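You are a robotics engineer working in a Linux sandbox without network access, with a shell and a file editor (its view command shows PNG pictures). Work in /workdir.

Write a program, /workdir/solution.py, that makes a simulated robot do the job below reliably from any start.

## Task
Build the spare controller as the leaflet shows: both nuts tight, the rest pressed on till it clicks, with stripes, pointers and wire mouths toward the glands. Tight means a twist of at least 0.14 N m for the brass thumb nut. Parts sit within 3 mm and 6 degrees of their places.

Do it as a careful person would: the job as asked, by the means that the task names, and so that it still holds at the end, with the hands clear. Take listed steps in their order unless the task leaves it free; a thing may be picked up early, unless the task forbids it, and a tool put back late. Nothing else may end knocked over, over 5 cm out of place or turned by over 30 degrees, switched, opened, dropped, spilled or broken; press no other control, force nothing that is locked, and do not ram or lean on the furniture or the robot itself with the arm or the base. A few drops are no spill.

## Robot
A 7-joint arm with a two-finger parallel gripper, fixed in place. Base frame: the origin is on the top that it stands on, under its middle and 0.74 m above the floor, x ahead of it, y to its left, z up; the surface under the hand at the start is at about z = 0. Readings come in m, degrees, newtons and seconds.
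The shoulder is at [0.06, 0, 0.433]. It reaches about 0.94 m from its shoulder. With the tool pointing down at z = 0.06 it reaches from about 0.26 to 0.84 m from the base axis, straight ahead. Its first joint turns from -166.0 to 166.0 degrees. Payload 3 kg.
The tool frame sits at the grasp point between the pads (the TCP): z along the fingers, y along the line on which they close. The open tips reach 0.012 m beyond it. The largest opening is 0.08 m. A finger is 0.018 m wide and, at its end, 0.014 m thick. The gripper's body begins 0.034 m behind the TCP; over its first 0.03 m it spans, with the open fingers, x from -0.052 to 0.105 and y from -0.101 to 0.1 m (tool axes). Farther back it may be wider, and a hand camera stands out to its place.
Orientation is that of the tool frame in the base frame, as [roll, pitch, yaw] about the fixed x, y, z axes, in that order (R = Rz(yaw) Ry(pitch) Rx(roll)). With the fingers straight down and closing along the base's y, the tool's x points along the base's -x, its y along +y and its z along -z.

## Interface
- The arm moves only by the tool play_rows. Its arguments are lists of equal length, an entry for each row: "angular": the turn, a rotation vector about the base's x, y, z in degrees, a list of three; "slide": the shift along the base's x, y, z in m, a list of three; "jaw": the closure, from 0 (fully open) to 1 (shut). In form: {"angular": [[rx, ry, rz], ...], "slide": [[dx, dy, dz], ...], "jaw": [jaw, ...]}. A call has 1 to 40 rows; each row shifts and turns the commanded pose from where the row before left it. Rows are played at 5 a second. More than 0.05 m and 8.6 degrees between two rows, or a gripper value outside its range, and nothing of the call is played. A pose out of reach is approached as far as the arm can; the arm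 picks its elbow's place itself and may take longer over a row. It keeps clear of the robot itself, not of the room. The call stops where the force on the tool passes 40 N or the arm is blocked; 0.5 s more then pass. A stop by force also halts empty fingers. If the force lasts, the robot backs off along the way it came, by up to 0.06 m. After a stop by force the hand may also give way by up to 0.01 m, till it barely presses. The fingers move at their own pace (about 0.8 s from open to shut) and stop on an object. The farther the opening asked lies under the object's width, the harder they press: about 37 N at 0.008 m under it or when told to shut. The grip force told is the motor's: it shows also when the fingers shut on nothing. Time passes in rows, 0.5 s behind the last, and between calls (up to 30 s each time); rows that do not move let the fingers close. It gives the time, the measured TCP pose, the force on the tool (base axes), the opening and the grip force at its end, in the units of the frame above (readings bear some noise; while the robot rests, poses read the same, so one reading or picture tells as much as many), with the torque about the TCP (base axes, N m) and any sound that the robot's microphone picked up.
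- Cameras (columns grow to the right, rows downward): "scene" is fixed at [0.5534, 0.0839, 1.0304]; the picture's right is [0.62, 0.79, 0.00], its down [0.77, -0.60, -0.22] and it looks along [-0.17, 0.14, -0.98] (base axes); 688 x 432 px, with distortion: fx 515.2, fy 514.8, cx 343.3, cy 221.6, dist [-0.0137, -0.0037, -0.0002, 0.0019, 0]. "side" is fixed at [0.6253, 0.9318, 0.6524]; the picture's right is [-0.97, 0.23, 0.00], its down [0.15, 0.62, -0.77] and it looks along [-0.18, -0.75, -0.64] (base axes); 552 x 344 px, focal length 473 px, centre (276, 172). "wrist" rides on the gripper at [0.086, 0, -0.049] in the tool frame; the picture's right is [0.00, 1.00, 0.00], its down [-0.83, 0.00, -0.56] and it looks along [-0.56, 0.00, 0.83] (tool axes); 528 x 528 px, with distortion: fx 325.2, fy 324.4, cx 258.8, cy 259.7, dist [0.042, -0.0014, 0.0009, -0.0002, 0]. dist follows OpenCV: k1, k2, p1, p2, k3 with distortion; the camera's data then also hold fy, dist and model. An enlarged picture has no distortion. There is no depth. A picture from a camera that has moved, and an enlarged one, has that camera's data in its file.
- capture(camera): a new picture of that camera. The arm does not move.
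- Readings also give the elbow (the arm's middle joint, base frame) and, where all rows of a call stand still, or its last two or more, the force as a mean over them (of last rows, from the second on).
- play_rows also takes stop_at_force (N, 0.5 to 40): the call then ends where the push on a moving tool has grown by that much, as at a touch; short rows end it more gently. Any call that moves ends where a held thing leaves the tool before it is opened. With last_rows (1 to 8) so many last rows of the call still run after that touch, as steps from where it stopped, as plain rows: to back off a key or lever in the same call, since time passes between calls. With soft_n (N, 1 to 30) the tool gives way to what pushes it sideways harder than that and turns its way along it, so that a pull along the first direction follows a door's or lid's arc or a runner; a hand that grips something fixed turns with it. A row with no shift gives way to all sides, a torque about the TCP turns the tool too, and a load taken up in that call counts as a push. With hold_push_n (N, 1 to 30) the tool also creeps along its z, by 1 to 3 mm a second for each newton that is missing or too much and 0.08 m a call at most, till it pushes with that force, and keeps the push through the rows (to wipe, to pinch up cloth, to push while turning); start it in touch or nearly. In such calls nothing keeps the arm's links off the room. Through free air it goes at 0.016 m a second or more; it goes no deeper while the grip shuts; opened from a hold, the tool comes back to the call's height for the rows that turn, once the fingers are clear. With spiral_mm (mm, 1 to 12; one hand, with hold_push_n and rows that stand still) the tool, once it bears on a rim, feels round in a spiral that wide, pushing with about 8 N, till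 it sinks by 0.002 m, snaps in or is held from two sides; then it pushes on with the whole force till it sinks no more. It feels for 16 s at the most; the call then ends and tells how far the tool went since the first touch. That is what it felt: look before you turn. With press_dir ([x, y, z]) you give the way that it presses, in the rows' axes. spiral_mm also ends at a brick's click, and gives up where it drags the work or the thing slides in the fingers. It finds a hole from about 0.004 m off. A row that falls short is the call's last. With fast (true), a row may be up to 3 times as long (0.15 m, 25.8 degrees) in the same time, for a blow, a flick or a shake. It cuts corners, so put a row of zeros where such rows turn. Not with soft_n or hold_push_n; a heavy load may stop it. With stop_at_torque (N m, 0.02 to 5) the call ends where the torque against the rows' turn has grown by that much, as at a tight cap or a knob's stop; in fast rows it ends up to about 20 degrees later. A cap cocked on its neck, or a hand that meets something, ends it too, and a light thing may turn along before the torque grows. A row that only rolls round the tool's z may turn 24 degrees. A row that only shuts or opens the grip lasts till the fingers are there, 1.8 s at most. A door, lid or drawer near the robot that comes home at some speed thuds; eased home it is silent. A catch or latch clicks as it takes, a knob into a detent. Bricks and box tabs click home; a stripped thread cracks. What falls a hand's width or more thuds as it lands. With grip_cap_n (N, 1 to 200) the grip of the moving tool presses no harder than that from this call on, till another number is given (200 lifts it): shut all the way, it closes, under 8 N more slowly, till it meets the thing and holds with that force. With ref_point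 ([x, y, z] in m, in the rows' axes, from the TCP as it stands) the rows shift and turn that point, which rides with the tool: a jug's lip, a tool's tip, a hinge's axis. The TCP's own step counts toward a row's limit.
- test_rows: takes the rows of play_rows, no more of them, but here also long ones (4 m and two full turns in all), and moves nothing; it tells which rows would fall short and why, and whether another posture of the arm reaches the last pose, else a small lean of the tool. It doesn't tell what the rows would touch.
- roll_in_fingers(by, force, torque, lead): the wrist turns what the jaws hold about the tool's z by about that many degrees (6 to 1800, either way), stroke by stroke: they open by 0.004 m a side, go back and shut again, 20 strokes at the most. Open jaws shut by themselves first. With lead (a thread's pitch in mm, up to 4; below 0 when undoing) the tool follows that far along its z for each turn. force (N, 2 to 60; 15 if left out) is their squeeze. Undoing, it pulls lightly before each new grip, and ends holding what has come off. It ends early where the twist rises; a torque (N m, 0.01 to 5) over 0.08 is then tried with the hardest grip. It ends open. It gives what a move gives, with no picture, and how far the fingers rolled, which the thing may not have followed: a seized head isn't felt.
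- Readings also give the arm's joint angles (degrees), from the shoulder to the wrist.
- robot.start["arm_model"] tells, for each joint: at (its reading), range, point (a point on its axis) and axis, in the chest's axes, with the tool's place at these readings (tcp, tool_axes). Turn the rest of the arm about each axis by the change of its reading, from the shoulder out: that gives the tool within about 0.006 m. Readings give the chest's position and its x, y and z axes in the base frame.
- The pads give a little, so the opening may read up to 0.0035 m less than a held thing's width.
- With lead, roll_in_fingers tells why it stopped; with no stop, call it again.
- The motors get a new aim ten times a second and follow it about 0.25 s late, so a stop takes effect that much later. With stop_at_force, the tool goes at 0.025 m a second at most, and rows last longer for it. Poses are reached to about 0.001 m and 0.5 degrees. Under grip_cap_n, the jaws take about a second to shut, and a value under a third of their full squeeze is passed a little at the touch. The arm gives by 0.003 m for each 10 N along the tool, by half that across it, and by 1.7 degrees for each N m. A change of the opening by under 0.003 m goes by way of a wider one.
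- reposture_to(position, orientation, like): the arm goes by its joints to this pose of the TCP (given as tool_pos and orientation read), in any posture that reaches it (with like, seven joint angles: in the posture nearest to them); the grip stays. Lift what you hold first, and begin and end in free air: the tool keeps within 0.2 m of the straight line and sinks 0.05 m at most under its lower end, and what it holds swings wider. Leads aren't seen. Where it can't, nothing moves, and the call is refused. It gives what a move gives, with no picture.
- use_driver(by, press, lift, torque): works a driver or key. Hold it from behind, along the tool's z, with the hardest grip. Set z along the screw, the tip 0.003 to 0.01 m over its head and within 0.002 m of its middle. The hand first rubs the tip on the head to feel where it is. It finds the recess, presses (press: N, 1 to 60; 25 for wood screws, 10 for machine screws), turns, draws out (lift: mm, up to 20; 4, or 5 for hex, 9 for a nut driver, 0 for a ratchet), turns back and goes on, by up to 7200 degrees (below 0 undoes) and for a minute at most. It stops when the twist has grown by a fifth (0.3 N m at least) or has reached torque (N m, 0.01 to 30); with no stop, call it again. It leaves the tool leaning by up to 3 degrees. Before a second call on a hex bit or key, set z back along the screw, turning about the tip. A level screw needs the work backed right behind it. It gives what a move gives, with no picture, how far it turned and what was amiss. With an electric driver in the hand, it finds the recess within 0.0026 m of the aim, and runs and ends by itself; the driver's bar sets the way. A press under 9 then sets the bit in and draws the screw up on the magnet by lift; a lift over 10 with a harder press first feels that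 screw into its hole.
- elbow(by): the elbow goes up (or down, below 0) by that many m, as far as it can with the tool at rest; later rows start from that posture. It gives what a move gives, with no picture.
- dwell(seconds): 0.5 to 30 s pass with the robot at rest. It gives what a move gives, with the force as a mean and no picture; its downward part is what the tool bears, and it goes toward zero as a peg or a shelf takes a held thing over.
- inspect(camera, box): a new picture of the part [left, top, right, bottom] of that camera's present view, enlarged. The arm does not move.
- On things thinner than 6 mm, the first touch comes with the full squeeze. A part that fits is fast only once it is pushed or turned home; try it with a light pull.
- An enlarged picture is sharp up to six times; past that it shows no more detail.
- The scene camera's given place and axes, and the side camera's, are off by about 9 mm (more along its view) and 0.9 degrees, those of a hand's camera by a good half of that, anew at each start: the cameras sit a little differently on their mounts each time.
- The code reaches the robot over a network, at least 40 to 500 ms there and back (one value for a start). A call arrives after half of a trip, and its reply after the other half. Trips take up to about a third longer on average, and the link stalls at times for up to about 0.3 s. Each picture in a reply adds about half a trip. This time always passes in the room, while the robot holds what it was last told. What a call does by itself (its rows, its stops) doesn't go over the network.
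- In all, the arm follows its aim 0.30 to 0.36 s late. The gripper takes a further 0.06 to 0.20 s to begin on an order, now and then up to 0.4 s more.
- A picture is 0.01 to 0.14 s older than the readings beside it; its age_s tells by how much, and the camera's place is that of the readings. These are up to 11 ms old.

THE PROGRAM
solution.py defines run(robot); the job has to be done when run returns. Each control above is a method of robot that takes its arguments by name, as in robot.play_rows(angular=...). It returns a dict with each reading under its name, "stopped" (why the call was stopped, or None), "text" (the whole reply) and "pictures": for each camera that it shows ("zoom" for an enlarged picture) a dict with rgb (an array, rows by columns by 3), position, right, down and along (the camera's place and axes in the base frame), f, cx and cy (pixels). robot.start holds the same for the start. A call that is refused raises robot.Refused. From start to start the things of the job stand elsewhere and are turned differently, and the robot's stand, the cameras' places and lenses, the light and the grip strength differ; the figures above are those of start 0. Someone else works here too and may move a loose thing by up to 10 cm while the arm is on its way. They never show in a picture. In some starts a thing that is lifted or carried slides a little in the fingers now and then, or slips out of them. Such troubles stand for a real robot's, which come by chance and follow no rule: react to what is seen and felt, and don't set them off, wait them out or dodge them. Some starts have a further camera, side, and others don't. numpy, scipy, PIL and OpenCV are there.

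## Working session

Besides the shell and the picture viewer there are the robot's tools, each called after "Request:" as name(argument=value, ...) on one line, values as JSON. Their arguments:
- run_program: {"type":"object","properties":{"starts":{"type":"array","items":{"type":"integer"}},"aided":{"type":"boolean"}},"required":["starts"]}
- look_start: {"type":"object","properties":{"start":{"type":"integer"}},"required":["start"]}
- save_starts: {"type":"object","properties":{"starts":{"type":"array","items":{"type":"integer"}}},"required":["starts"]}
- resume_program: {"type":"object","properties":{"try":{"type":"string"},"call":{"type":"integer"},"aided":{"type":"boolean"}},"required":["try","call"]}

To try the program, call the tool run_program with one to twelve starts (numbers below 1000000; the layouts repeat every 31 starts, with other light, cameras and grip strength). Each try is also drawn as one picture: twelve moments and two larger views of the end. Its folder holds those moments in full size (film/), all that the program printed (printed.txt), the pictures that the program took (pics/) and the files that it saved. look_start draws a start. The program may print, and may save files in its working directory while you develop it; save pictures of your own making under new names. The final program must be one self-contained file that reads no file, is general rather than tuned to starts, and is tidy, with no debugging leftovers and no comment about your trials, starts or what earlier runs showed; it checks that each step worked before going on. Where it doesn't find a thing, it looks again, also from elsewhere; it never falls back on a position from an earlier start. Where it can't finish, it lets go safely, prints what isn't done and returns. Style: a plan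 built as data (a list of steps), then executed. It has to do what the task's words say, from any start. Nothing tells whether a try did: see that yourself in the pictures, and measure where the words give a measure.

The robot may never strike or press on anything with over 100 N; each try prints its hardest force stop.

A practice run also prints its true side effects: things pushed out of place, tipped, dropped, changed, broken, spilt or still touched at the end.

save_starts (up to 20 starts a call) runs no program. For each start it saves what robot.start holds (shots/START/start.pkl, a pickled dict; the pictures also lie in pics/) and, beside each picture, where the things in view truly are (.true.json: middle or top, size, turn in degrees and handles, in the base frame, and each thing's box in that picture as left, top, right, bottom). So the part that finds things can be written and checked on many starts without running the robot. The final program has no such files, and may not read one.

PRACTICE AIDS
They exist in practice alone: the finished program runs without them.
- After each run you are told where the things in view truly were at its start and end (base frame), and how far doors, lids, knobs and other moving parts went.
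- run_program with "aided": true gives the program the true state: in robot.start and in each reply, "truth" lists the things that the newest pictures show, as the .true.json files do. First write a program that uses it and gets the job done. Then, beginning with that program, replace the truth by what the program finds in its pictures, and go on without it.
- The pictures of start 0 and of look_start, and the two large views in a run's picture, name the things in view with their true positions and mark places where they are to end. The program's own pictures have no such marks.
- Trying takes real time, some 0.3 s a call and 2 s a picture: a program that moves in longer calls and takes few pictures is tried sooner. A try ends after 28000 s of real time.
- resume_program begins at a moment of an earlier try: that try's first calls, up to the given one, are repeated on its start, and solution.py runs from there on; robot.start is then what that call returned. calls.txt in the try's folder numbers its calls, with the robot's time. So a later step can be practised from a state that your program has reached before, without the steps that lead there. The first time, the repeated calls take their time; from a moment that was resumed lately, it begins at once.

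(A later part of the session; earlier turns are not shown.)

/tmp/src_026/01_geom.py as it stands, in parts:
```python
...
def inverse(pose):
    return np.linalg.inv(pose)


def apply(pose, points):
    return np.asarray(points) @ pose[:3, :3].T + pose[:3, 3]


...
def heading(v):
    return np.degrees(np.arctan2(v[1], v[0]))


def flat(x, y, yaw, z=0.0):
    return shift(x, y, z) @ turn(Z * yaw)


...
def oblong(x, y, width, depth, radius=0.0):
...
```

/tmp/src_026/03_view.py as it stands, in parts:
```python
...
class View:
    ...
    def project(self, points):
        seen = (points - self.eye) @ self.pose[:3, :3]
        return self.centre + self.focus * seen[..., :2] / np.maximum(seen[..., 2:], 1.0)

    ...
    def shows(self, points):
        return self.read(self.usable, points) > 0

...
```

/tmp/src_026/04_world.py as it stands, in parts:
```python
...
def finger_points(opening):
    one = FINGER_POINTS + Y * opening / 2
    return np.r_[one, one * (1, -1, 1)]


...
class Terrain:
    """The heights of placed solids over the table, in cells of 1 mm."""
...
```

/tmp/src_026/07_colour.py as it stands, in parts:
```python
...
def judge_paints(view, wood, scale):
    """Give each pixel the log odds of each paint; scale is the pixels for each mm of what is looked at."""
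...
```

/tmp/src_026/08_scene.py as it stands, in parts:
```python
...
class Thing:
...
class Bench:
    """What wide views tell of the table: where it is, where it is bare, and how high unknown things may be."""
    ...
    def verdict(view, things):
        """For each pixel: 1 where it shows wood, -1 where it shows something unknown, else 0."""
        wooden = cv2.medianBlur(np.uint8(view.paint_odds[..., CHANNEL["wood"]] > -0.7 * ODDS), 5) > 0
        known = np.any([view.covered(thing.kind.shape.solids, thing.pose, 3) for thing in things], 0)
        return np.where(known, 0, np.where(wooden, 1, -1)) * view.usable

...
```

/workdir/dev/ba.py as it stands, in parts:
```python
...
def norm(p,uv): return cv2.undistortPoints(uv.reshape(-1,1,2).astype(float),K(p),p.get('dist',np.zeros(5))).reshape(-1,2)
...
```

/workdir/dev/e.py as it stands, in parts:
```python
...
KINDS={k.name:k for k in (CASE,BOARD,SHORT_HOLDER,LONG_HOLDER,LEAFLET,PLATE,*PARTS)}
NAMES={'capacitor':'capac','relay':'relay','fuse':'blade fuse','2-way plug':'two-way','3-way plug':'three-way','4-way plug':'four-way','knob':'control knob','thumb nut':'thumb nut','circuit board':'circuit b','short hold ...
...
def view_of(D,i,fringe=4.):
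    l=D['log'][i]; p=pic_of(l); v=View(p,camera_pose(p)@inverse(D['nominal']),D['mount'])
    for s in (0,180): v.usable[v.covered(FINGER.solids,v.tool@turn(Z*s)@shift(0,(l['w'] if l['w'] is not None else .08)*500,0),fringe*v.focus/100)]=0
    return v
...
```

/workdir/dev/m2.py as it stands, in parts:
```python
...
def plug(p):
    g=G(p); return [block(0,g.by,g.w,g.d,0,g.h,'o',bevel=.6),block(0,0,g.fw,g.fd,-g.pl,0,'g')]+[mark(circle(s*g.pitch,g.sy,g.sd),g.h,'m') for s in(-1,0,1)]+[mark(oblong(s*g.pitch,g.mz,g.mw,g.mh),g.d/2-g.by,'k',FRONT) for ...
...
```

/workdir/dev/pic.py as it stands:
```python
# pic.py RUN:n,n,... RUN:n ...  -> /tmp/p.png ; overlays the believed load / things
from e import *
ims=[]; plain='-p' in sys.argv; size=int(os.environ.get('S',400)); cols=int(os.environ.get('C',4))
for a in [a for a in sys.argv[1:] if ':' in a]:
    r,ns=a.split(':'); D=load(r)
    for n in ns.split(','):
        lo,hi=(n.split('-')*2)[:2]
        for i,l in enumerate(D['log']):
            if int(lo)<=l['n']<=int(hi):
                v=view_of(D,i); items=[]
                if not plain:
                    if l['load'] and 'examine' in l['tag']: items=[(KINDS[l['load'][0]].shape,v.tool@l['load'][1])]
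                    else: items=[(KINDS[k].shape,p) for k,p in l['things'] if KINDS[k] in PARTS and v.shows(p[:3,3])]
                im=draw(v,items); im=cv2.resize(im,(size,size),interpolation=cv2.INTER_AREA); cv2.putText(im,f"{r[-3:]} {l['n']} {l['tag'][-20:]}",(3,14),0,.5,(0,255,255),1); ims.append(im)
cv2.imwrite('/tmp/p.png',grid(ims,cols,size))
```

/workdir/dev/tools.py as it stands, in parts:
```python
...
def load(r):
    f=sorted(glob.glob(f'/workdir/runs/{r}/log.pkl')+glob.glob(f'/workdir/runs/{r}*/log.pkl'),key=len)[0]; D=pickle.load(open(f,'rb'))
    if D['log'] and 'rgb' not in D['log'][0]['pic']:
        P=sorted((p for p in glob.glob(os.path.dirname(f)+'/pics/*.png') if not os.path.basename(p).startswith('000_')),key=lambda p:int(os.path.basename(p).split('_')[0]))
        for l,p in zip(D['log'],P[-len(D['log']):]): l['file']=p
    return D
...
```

```bash
cd /workdir/dev; S=480 C=4 OMP_NUM_THREADS=1 python3 pic.py -p 026_start96:506,510-515 026_start99:382-388,399,403-407; ls ../runs/026_start99/film | head -20; grep -n -A12 '^407 ' ../runs/026_start99/full.txt | cut -c1-200;  grep -n -B8 -A3 'no clear way' ../runs/026_start99/full.txt | cut -c1-200 | head -50
```

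```text
00_0s.png
01_51s.png
02_135s.png
03_217s.png
04_316s.png
05_441s.png
06_803s.png
07_1136s.png
08_1404s.png
09_1643s.png
10_2026s.png
11_2302s.png
409:407 1408 study/go 12  [ 381.4 -106.8  188.1] t20 F[-0.4, -0.5, 0.1] w36.2  ## J[-29, 2, 7, 160, 37, 32, -146] T[-0.02, -0.02, -0.03] g0.1
410->> study orange [476. -60.  15.] relay [476. -60.   9.] t90 err [-0.2  0.3 -0.3] yaw 1 tilt 90/90 like 1.64 sup 0.39
411->> grasp relay [476. -60.   9.] 6.3 lean 90 w 24 bite 8.8 spare 6.0 
412->> relay: the hand has no clear way
413-409 1414 recover/go 11  [ 457.7 -167.2  317.2] t0 F[0.4, 0.0, -0.1] w36.2  ## J[-33, -10, 11, 148, 3, 41, -116] T[-0.03, -0.03, 0.04] g0.1
414-411 1418 recover/go 16  [441.  -32.6 316.8] t0 F[-0.2, 0.6, -0.2] w36.2  ## J[-14, -18, 9, 157, 4, 41, -188] T[0.02, -0.03, 0.0] g0.0
415-413 1422 recover/go 16  [ 310.2 -266.5  276.9] t20 F[-0.6, 0.1, -0.2] w36.2  ## J[-38, -7, -14, 151, 13, 54, -151] T[-0.02, -0.01, -0.03] g0.1
416-415 1428 study/go 20  [359.6 -14.6 172.7] t20 F[0.2, -0.4, -0.1] w36.2  ## J[-15, 4, 12, 160, -3, 36, -180] T[-0.02, -0.01, -0.02] g0.0
417-417 1431 study/go 9  [303.8 192.4 173. ] t20 F[-0.3, 0.3, -0.3] w36.2  ## J[5, 6, 31, 158, -1, 37, -172] T[-0.02, 0.02, -0.01] g0.0
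418-418 1433 study/go reposture_to  [304.3 194.1 172.8] t20 F[0.6, 0.1, -0.6] w36.2  ## J[37, 5, 1, 158, 4, 37, -176] T[-0.01, 0.02, -0.02] g0.1
419-420 1439 study/go 25  [382.4  -6.5 172.8] t20 F[0.2, -0.1, 0.1] w36.2  ## J[15, 3, -12, 164, 83, 17, -138] T[0.0, -0.01, 0.02] g0.1
420->> study black [316.  83.   4.] None sup 0.05
421-422 1444 study/go 5  [465.6  35.1 182.8] t20 F[-0.4, 0.3, -0.2] w36.2  ## J[18, 9, -9, 153, 72, 18, -121] T[0.0, 0.01, 0.01] g0.1
404-401 1395 pick 17 {'stop_at_force': 4} [475.1 -61.2  40. ] t0 F[0.5, -0.3, 1.2] w36.2 stopped in row 3: the force on the tool changed by as much as was asked; the commanded pose now lies on the row
405->> relay: the relay wasn't caught by the fingers
406-402 1398 study/go 6  [473.6 -62.8 157.9] t0 F[-0.4, -0.3, -0.1] w36.2  ## J[-16, 15, 6, 152, -7, 14, -66] T[-0.02, -0.01, -0.02] g0.0
407-403 1400 study/go 7  [442.7  29.4 190.9] t0 F[0.0, 0.3, -1.1] w36.2  ## J[-2, 4, 6, 159, -2, 16, -24] T[-0.02, -0.02, 0.01] g0.2
408-405 1404 study/go 16  [556.4   1.7 191.4] t0 F[-0.2, -0.2, 0.4] w36.2  ## J[-17, 18, 16, 138, -11, 26, -112] T[0.01, -0.03, -0.01] g0.0
409-407 1408 study/go 12  [ 381.4 -106.8  188.1] t20 F[-0.4, -0.5, 0.1] w36.2  ## J[-29, 2, 7, 160, 37, 32, -146] T[-0.02, -0.02, -0.03] g0.1
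410->> study orange [476. -60.  15.] relay [476. -60.   9.] t90 err [-0.2  0.3 -0.3] yaw 1 tilt 90/90 like 1.64 sup 0.39
411->> grasp relay [476. -60.   9.] 6.3 lean 90 w 24 bite 8.8 spare 6.0 
412:>> relay: the hand has no clear way
413-409 1414 recover/go 11  [ 457.7 -167.2  317.2] t0 F[0.4, 0.0, -0.1] w36.2  ## J[-33, -10, 11, 148, 3, 41, -116] T[-0.03, -0.03, 0.04] g0.1
414-411 1418 recover/go 16  [441.  -32.6 316.8] t0 F[-0.2, 0.6, -0.2] w36.2  ## J[-14, -18, 9, 157, 4, 41, -188] T[0.02, -0.03, 0.0] g0.0
415-413 1422 recover/go 16  [ 310.2 -266.5  276.9] t20 F[-0.6, 0.1, -0.2] w36.2  ## J[-38, -7, -14, 151, 13, 54, -151] T[-0.02, -0.01, -0.03] g0.1
--
428->> study black [316. 152.   4.] None sup 0.11
429-434 1476 study/go 19  [ 334.1 -259.2  197.4] t0 F[-0.5, -0.5, 0.6] w36.2  ## J[-12, 3, -30, 160, 3, 18, -106] T[0.04, 0.01, 0.01] g0.0
430-435 1478 study/go reposture_to  [ 334.9 -261.1  196.2] t0 F[0.9, -0.1, 0.4] w36.2  ## J[-36, 3, -8, 160, 0, 18, -104] T[0.0, 0.03, 0.03] g0.1
431-437 1481 study/go 13  [ 194.1 -326.   190.4] t20 F[0.1, -0.4, 0.1] w36.2  ## J[-40, 2, -26, 161, 66, 21, -129] T[0.01, -0.01, -0.02] g0.1
432-438 1483 study/go reposture_to  [ 193.  -325.1  191.2] t20 F[0.3, -0.6, -1.1] w36.2  ## J[-40, 1, -26, 162, 66, 21, -129] T[-0.01, 0.0, 0.02] g0.0
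433-440 1490 study/go 25  [ 329.2 -157.9  191.4] t20 F[-0.4, 0.8, 0.7] w36.2  ## J[-22, 1, -9, 158, 0, 40, -181] T[-0.02, 0.02, 0.0] g0.1
434->> study black [ 238. -223.   22.] None sup 0.07
435->> grasp relay [476. -60.   9.] 7.3 lean 90 w 24 bite 8.8 spare 6.0 
436:>> relay: the hand has no clear way
437-442 1495 study/go 4  [ 358.5 -169.4  218.8] t20 F[-0.5, 0.0, 0.0] w36.2  ## J[-21, 0, -8, 153, 0, 47, -180] T[-0.01, -0.01, 0.02] g0.1
438->> study black [ 329. -158.   15.] None sup None
439-444 1498 recover/go 7  [ 419.2 -123.8  315.7] t0 F[-0.2, -0.7, -0.1] w36.2  ## J[-17, -18, -3, 158, -1, 41, -168] T[0.01, -0.01, 0.02] g0.1
```

View /tmp/p.png

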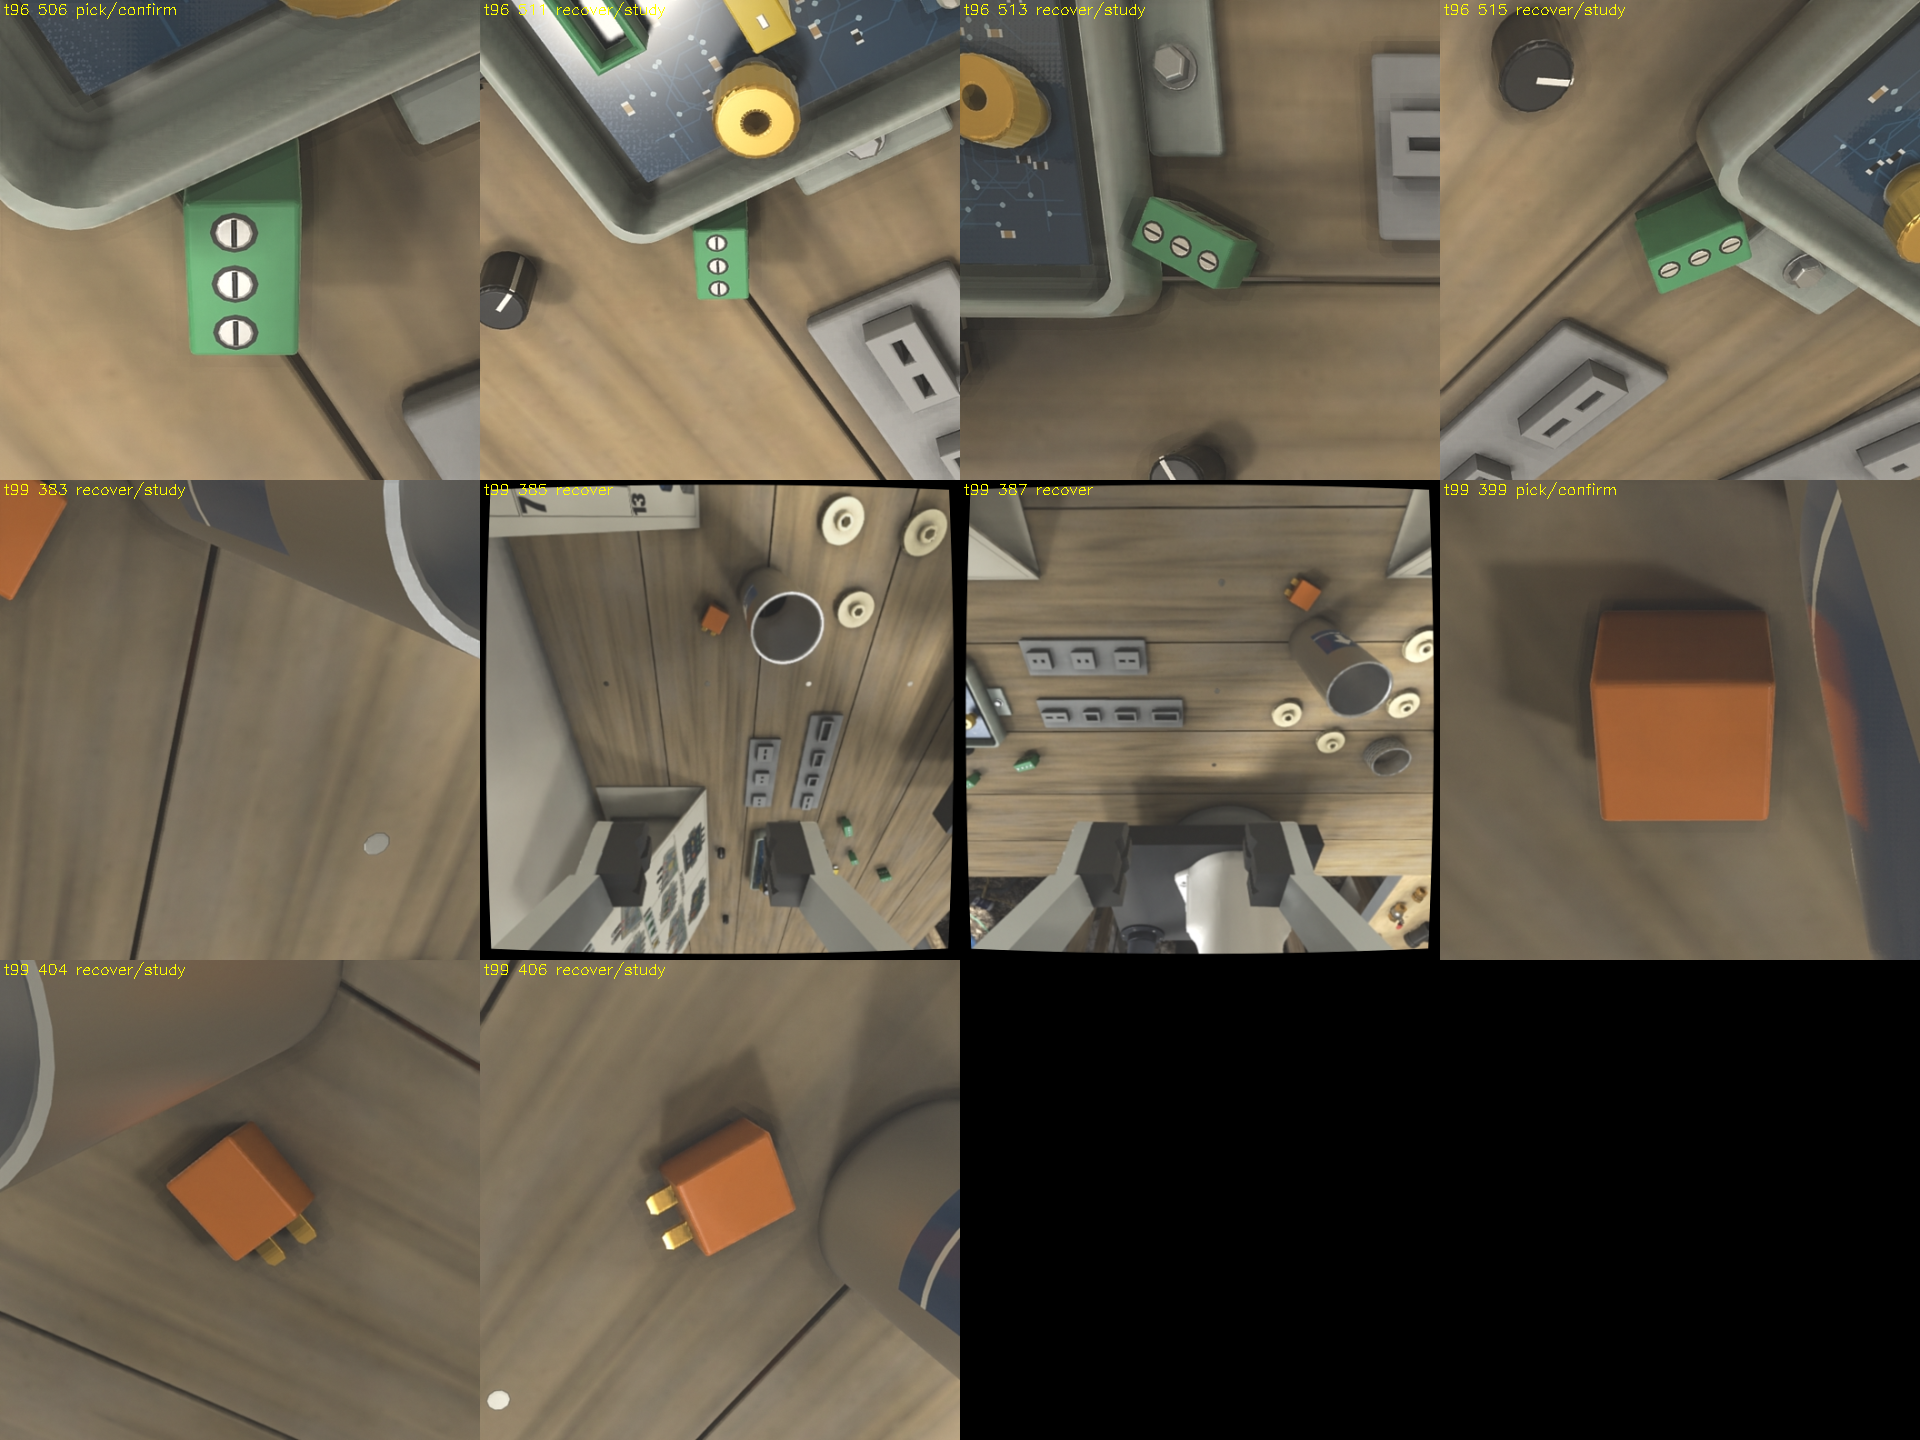

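View /workdir/runs/026_start99/film/08_1404s.png

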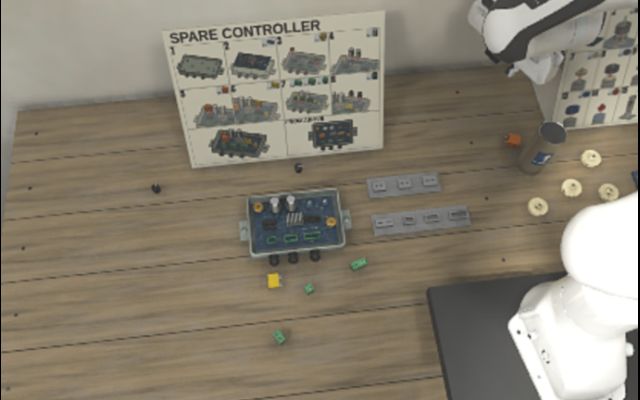

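```bash
cd /workdir/dev; cat > c3.py <<'E'
from e import *
D=load('026_start96')
for l in D['log']:
    if 'confirm' in l['tag'] and l['n']>500:
        case=[p for k,p in l['things'] if k=='case'][0]; plug=[p for k,p in l['things'] if k=='3-way plug'][0]
        T=l['tool'].copy(); T[2,3]=36
        P=apply(inverse(case)@T,finger_points(21.9)); P=P[P[:,2]<25.5]
        print(l['n'],'case',case[:3,3],heading(case[:3,0]),'plug in case',apply(inverse(case),plug[:3,3]),heading((inverse(case)@plug)[:3,0]),'tool',(inverse(case)@T)[:3,3],'min x',P[:,0].min(), P[P[:,0].argmin()])
print([t for t in D['truth'] if 'case' in t['name'] or 'board' in t['name']][-3:])
E
OMP_NUM_THREADS=1 python3 c3.py; grep -e '^50[5-8] ' -e '^52[01] ' -e '^56[0-2] ' ../runs/026_start96/full.txt | cut -c1-300 | sed 's/the force on.*got//'; grep calibrate ../runs/026_start96/full.txt
```

```text
505 1740 pick 1 {'grip_cap_n': 200} [524.7 288.3  87.8] t0 F[0.2, -0.1, 0.7] w21.9  ## J[32, 38, 0, 124, 1, 18, 60] T[0.0, 0.03, 0.02] g0.0
507 1743 pick/come_down 9 {'stop_at_force': 5} [524.5 288.3  58.4] t0 F[-0.3, -0.5, 0.3] w21.9  ## J[32, 42, 0, 122, 1, 16, 59] T[-0.01, 0.01, -0.02] g0.0
508 1747 pick 16 {'stop_at_force': 4} [525.  287.7  38.3] t0 F[-0.5, -0.8, 1.5] w21.9 stopped in row 13:  ## J[32, 45, 0, 120, 1, 15, 59] T[0.0, 0.01, 0.0] g0.1
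520 1776 pick/come_down 9 {'stop_at_force': 5} [524.6 288.   58.9] t0 F[-1.2, -0.2, -0.6] w21.9  ## J[31, 42, 0, 122, -2, 16, -119] T[-0.03, -0.02, 0.02] g0.0
521 1779 pick 16 {'stop_at_force': 4} [523.9 287.5  38.3] t0 F[0.1, -0.4, 2.2] w21.9 stopped in row 12:  ## J[31, 45, 0, 120, -2, 15, -119] T[0.0, 0.0, 0.02] g0.2
561 1878 pick/come_down 9 {'stop_at_force': 5} [524.7 287.4  58.3] t0 F[0.5, 0.0, -0.1] w21.9  ## J[31, 42, 0, 122, -2, 16, -119] T[0.02, 0.01, 0.01] g0.1
562 1881 pick 16 {'stop_at_force': 4} [525.2 287.6  38.4] t0 F[0.3, -0.4, 0.1] w21.8 stopped in row 13:  ## J[31, 45, 1, 120, -2, 14, -119] T[-0.02, 0.03, 0.03] g0.0
>> calibrate 0.161 [ 3.4  2.4  0.2  0.2 -0.2 -0.1] -0.1Traceback (most recent call last):
  File "/workdir/dev/c3.py", line 6, in <module>
    T=l['tool'].copy(); T[2,3]=36
      ^^^^^^^^^^^^^^
AttributeError: 'NoneType' object has no attribute 'copy'
```

```bash
cd /workdir/dev; sed -i "s/T=l\['tool'\].copy()/T=camera_pose(l['pic'])@inverse(D['nominal'])/" c3.py; OMP_NUM_THREADS=1 python3 c3.py; sed -i 's/KINDS\[k\] in PARTS and v.shows(p\[:3,3\])/KINDS[k] in PARTS and v.shows(p[:3,3]) or k=="case" and "-c" in sys.argv/' pic.py; S=800 C=2 OMP_NUM_THREADS=1 python3 pic.py -c 026_start96:506,511-515
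```

```text
506 case [410.64 335.48  -0.  ] -0.052314513566711004 plug in case [111.25 -45.79   7.09] 151.94041940950228 tool [113.57 -46.92  36.  ] min x 93.78642200517537 [ 93.79 -64.6   23.71]
519 case [410.64 335.48  -0.  ] -0.052314513566711004 plug in case [111.44 -45.23   7.2 ] 151.8627988130709 tool [115.26 -46.4   36.  ] min x 95.54288644153937 [ 95.54 -64.18  23.76]
531 case [410.64 335.48  -0.  ] -0.052314513566711004 plug in case [111.69 -45.94   7.17] 152.01048103998355 tool [118.36 -50.19  36.  ] min x 101.26099317633023 [101.26 -69.4   25.39]
545 case [410.64 335.48  -0.  ] -0.052314513566711004 plug in case [111.22 -45.7    7.13] 151.92304595843626 tool [113.51 -47.17  36.  ] min x 93.77980241521612 [ 93.78 -64.97  23.82]
560 case [410.64 335.48  -0.  ] -0.052314513566711004 plug in case [111.52 -45.3    7.05] 152.04250845854776 tool [115.63 -46.42  36.  ] min x 95.97885973599277 [ 95.98 -64.19  23.62]
[{'name': 'circuit board', 'centre': [0.155, 0.387, 0.013], 'size': [0.166, 0.104, 0.026], 'yaw': -179.0, 'tilt': 0, 'foot_top_z': [0.0, 0.026]}, {'name': 'circuit board', 'centre': [0.412, 0.335, 0.089], 'size': [0.166, 0.104, 0.026], 'yaw': 0.0, 'tilt': 0, 'foot_top_z': [0.075, 0.102]}, {'name': 'circuit board', 'centre': [0.411, 0.335, 0.029], 'size': [0.166, 0.104, 0.026], 'yaw': 0.0, 'tilt': 0, 'foot_top_z': [0.016, 0.042]}]
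```

View /tmp/p.png

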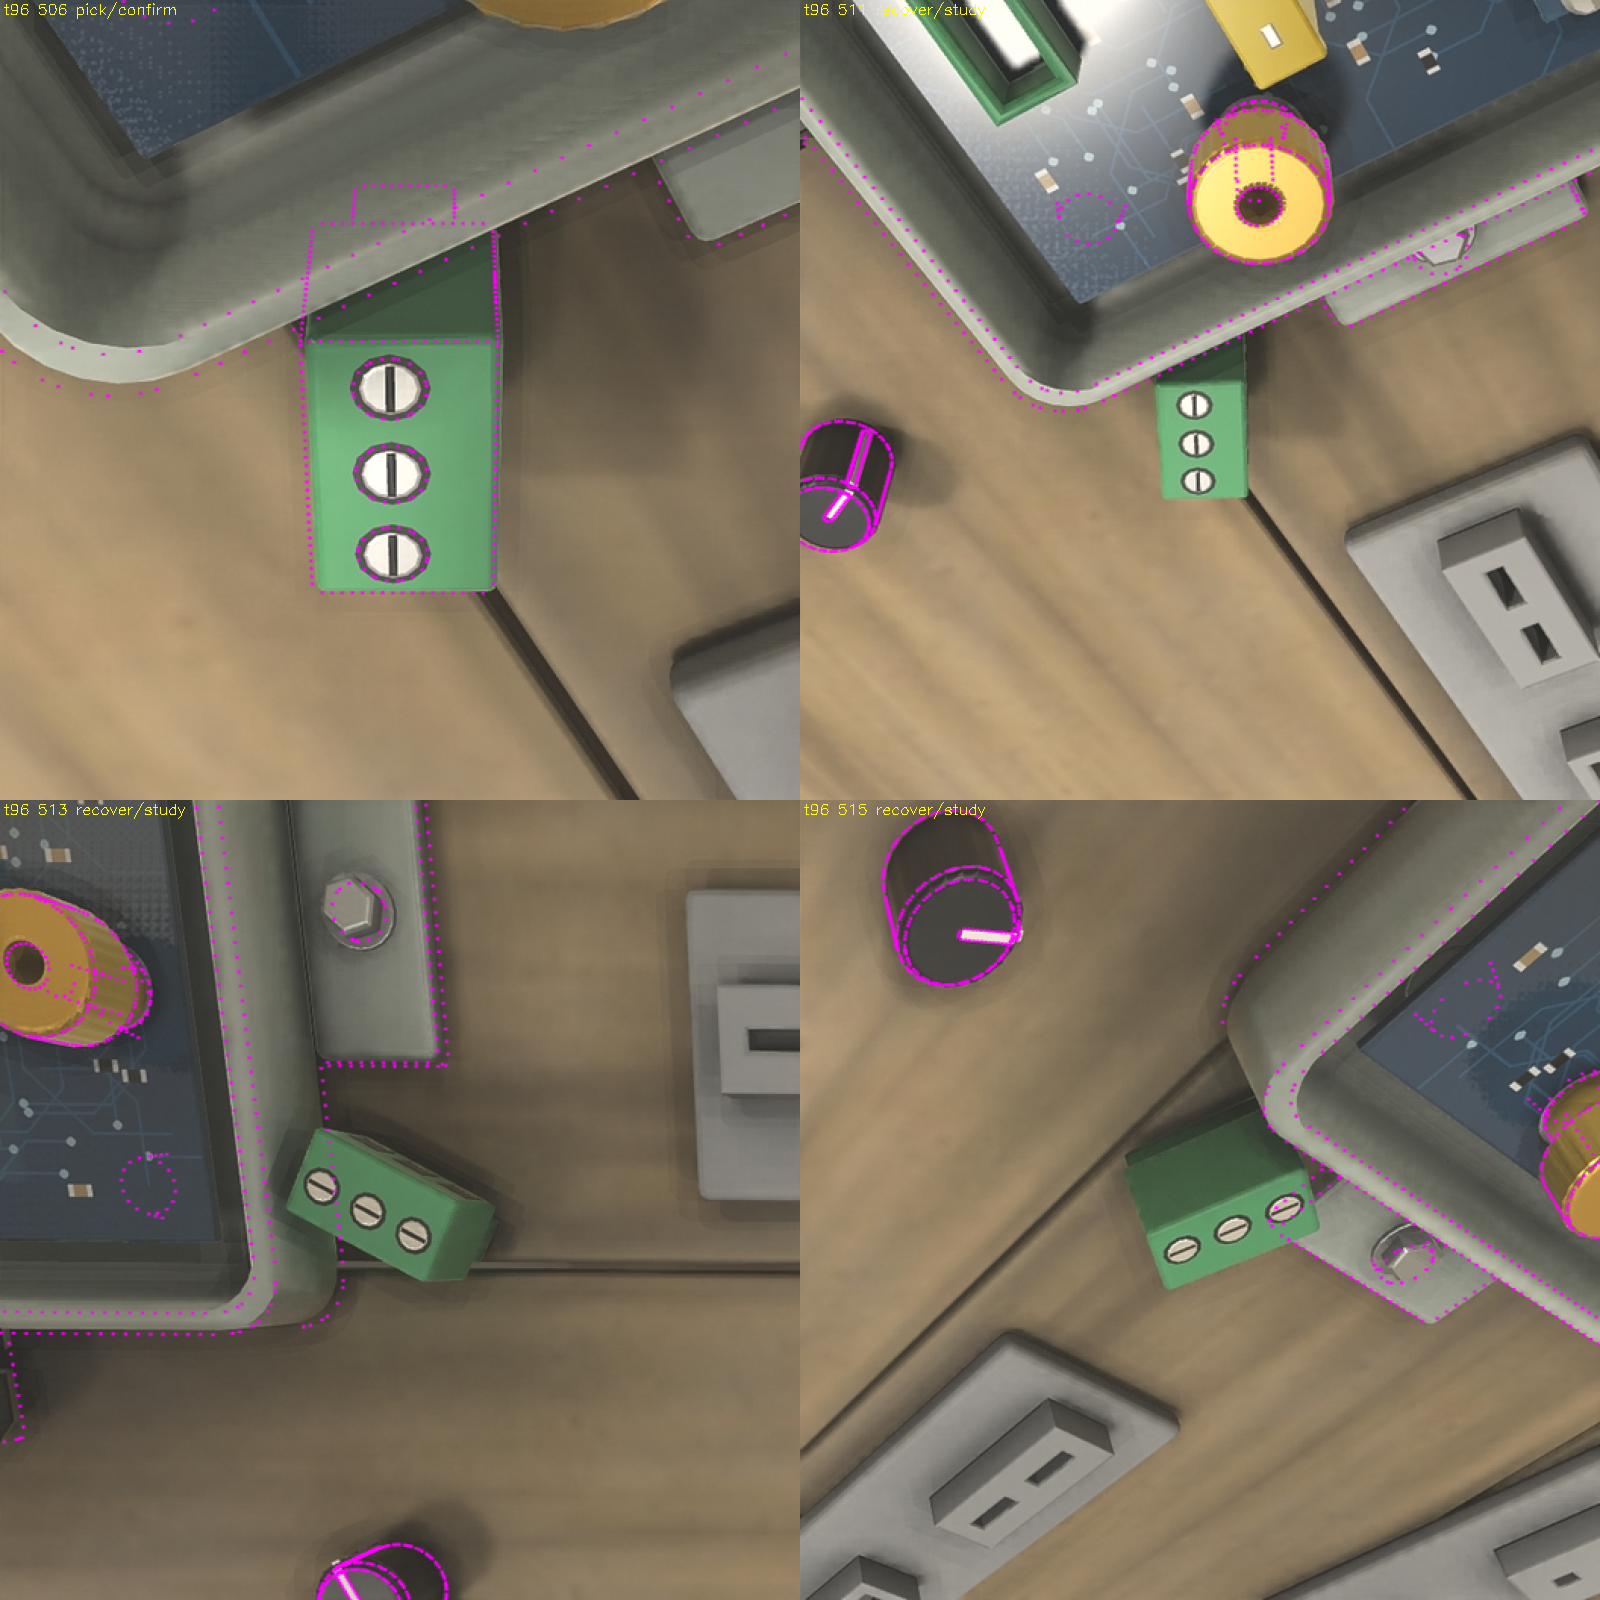

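```bash
cd /workdir/dev; cat > b1.py <<'E'
from e import *
ims=[]
for r in sys.argv[1:]:
    D=load(r); st=D['last']; H=st['heights']; top=np.unpackbits(st['top']).reshape(H.shape)
    im=cv2.applyColorMap(np.uint8(np.clip(H*1.0,0,255)),cv2.COLORMAP_JET); im[H==0]=(90,90,90); im[(H==0)&(top>0)]=(140,180,200)
    im=cv2.resize(im,None,fx=2.5,fy=2.5,interpolation=cv2.INTER_NEAREST)
    px=lambda p:np.int32((np.array(p)[...,:2]-Terrain.CORNER)/2)
    for k,p,*_ in st['things']:
        for s in KINDS[k].shape.solids[:1] if k!='case' else CASE_BLOCK.solids: cv2.polylines(im,[cv2.convexHull(px(apply(p,s.corners)))],True,(0,0,0))
    for t in D['truth']:
        if not any(n in t['name'] for n in NAMES.values()):
            o=apply(flat(*np.array(t['centre'][:2])*1000,t['yaw']),np.c_[oblong(0,0,*np.array(t['size'][:2])*1000),np.zeros(4)]); cv2.polylines(im,[px(o)],True,(255,0,255)); cv2.putText(im,f"{t['name'][:8]} {t['size'][2]*1000:.0f}",tuple(px(o[0]).tolist()),0,.4,(255,0,255))
    cv2.putText(im,r,(5,165),0,.6,(255,255,255)); ims.append(im[150:-100,100:-50])
ims+=[ims[0]*0]*(-len(ims)%3)
cv2.imwrite('/tmp/p.png',np.vstack([np.hstack(ims[i:i+3]) for i in range(0,len(ims),3)]))
E
OMP_NUM_THREADS=1 python3 b1.py 026_start99 026_start93 026_start94 026_start95 026_start96 026_start97
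```

```text
(no output)
```

View /tmp/p.png

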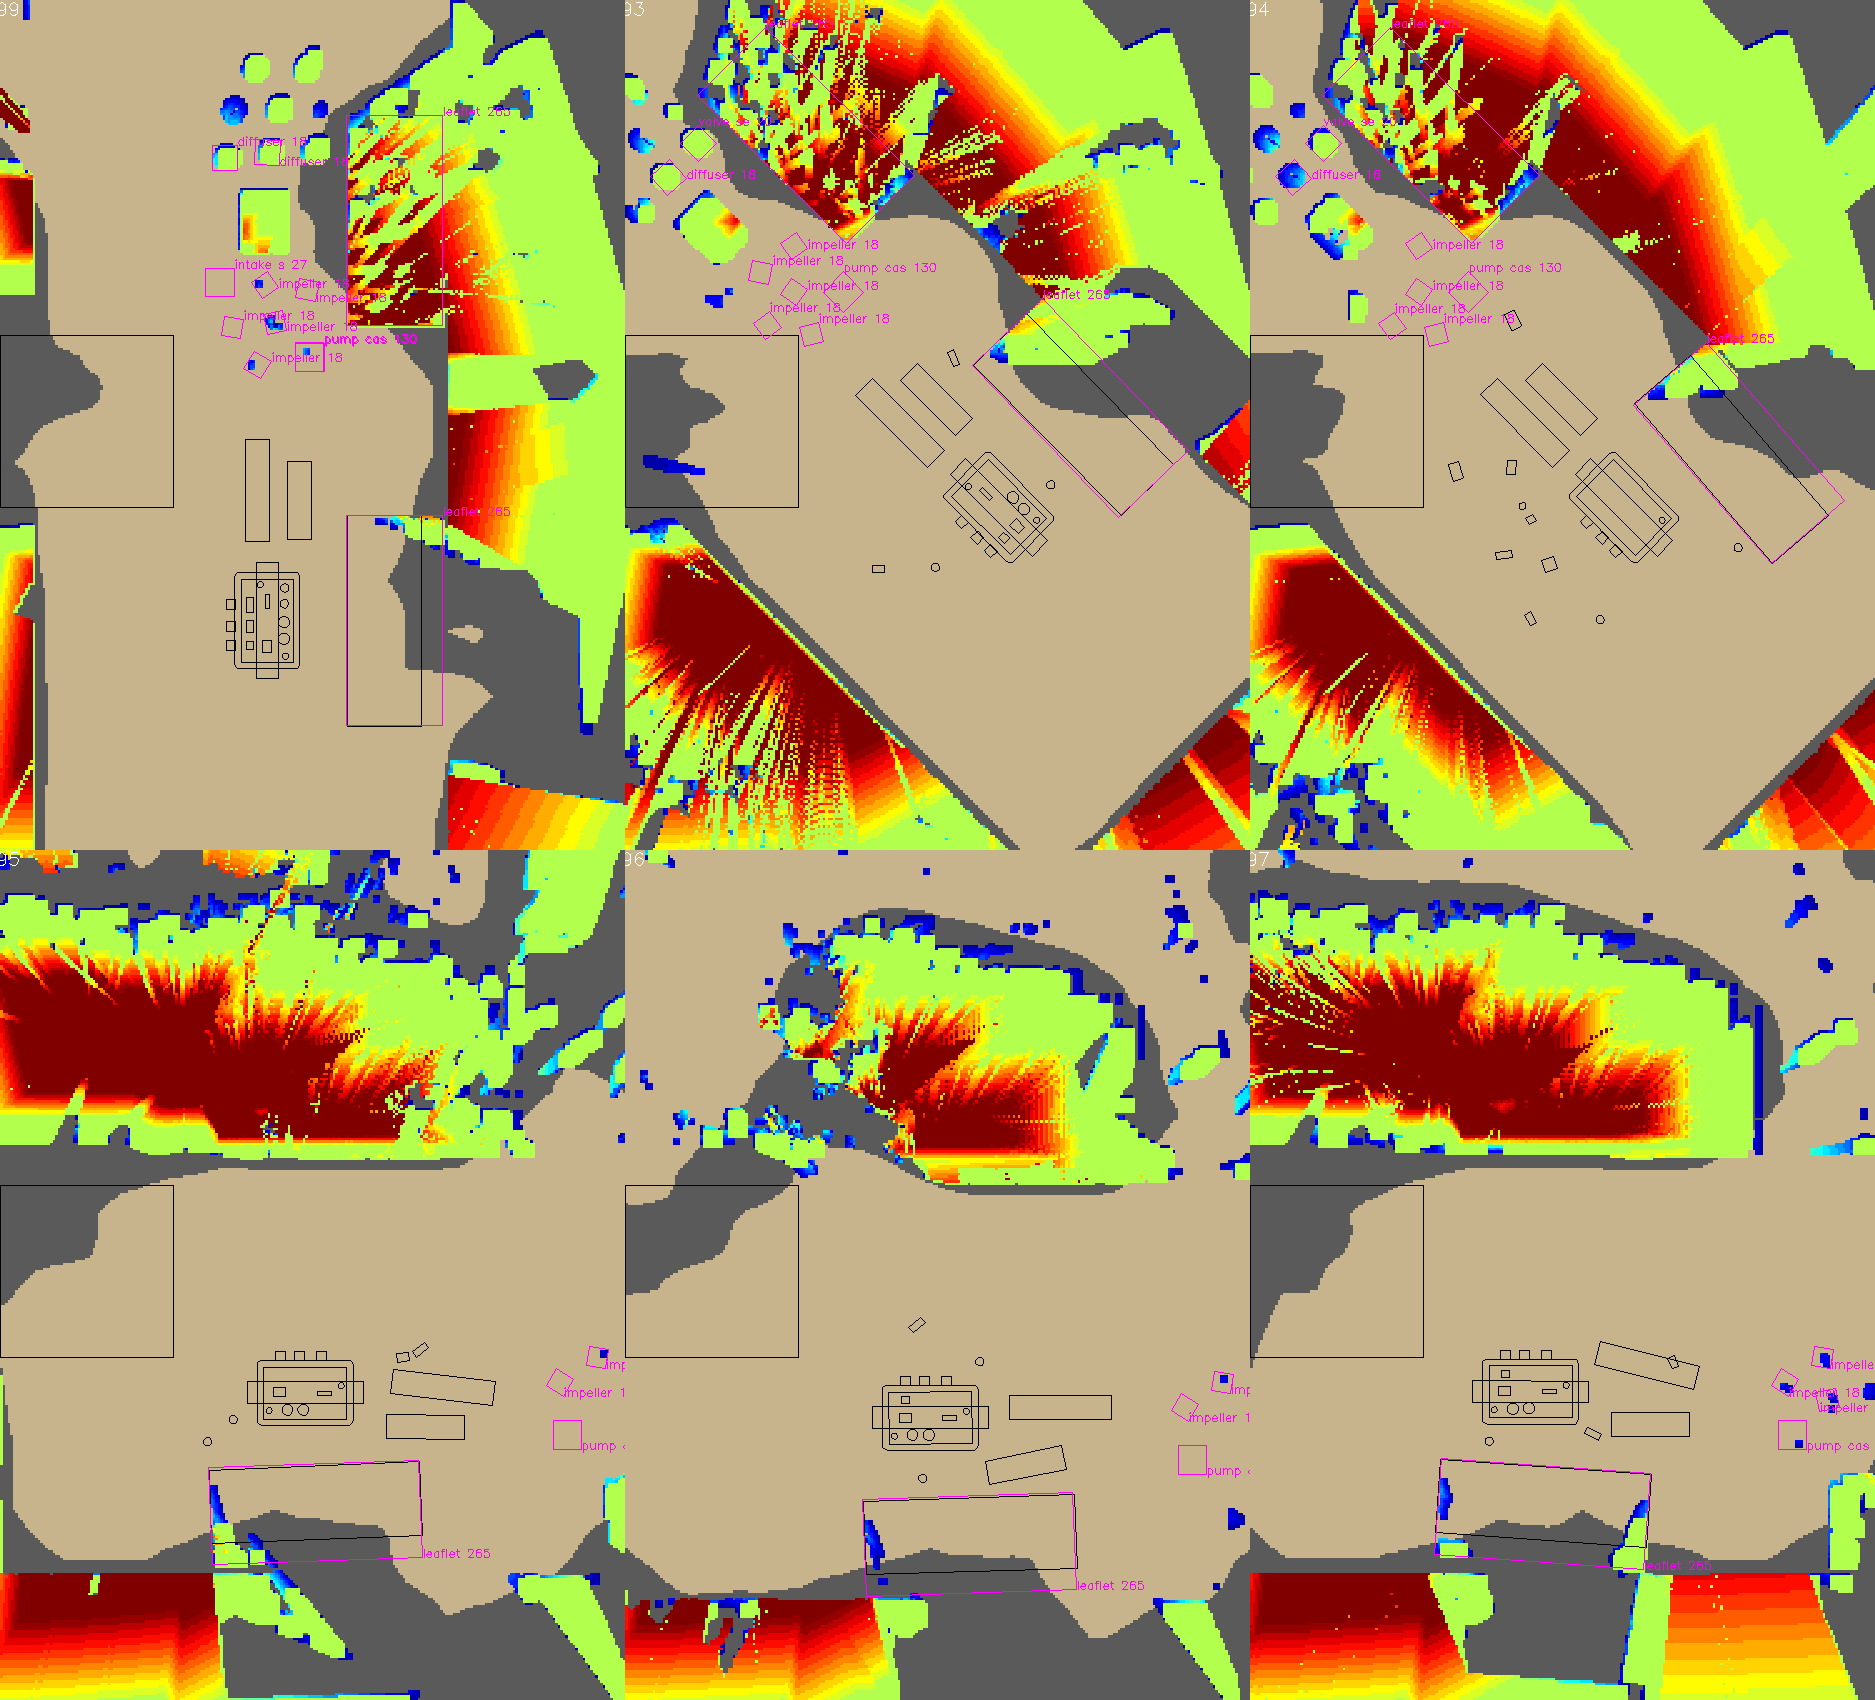

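```bash
cd /workdir/dev; cat > b2.py <<'E'
from e import *
def wide_of(D):
    idx=[i for i,l in enumerate(D['log']) if 'tag' not in l and i<16 or 'survey' in l.get('tag','')][:16]
    W=[view_of(D,i) for i in idx]
    for i,v in enumerate(W): judge_paints(v,D['wood'],v.focus/(480 if i<8 else 450))
    return W
def casing(D):
    T=[t for t in D['truth'] if 'pump cas' in t['name']]
    return T and np.array(T[0]['centre'])*1000
if __name__=='__main__':
  ims=[]
  for r in sys.argv[1:]:
    D=load(r); W=wide_of(D); c=casing(D); things=[Thing(KINDS[t[0]],t[1]) for t in D['things']]
    print(r,c,apply(inverse([t.pose for t in things if t.kind is CASE][0]),c)); row=[]
    for v in sorted(W,key=lambda v:np.linalg.norm(v.eye-c)):
        if v.shows(c+Z*65) and len(row)<6:
            u=v.project(c); V=Bench.verdict(v,things); a=cv2.getRectSubPix(v.rgb[:,:,::-1].copy(),(160,160),tuple(u)); b=cv2.getRectSubPix(np.uint8((V+1)*127),(160,160),tuple(u))
            row+=[np.hstack([a,np.dstack([b]*3)])]
    ims.append(np.hstack(row+[row[0]*0]*(6-len(row))))
  cv2.imwrite('/tmp/p.png',np.vstack(ims))
E
OMP_NUM_THREADS=1 python3 b2.py 026_start99 026_start93 026_start94 026_start95 026_start96 026_start97 026_start98; python3 - <<'E'
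import json,glob,numpy as np
for n in range(31):
    T={}
    for f in glob.glob(f'/workdir/shots/{n}/**/*.true.json',recursive=True):
        d=json.load(open(f)); d=d if isinstance(d,list) else d.get('things',d)
        for t in d:
            if 'centre' in t: T[t['name'],tuple(t['centre'])]=t
    c=[np.array(k[1]) for k in T if 'pump cas' in k[0]]
    if c: print(n,c[0],sorted((round(1000*np.linalg.norm((np.array(k[1])-c[0])[:2])),k[0][:9]) for k in T if any(w in k[0] for w in('capa','relay','fuse','plug','knob','nut','board','holder')))[:3])
E
```

```text
026_start99 [420. -85.  65.] [525.97  85.81  65.  ]
026_start93 [ 237. -216.   65.] [524.21  85.77  65.  ]
026_start94 [ 237. -216.   65.] [524.74  84.53  65.  ]
026_start95 [935. 370.  65.] [524.45  84.62  65.  ]
026_start96 [935. 420.  65.] [524.29  85.    65.  ]
026_start97 [885. 370.  65.] [524.38  85.31  65.  ]
026_start98 [935. 420.  65.] [524.92  85.9   65.  ]
15 [ 0.237 -0.357  0.065] [(262, 'three-way'), (287, 'short par'), (295, 'relay')]
24 [ 0.237 -0.286  0.065] [(167, 'four-way '), (284, 'long part'), (285, 'short par')]
```

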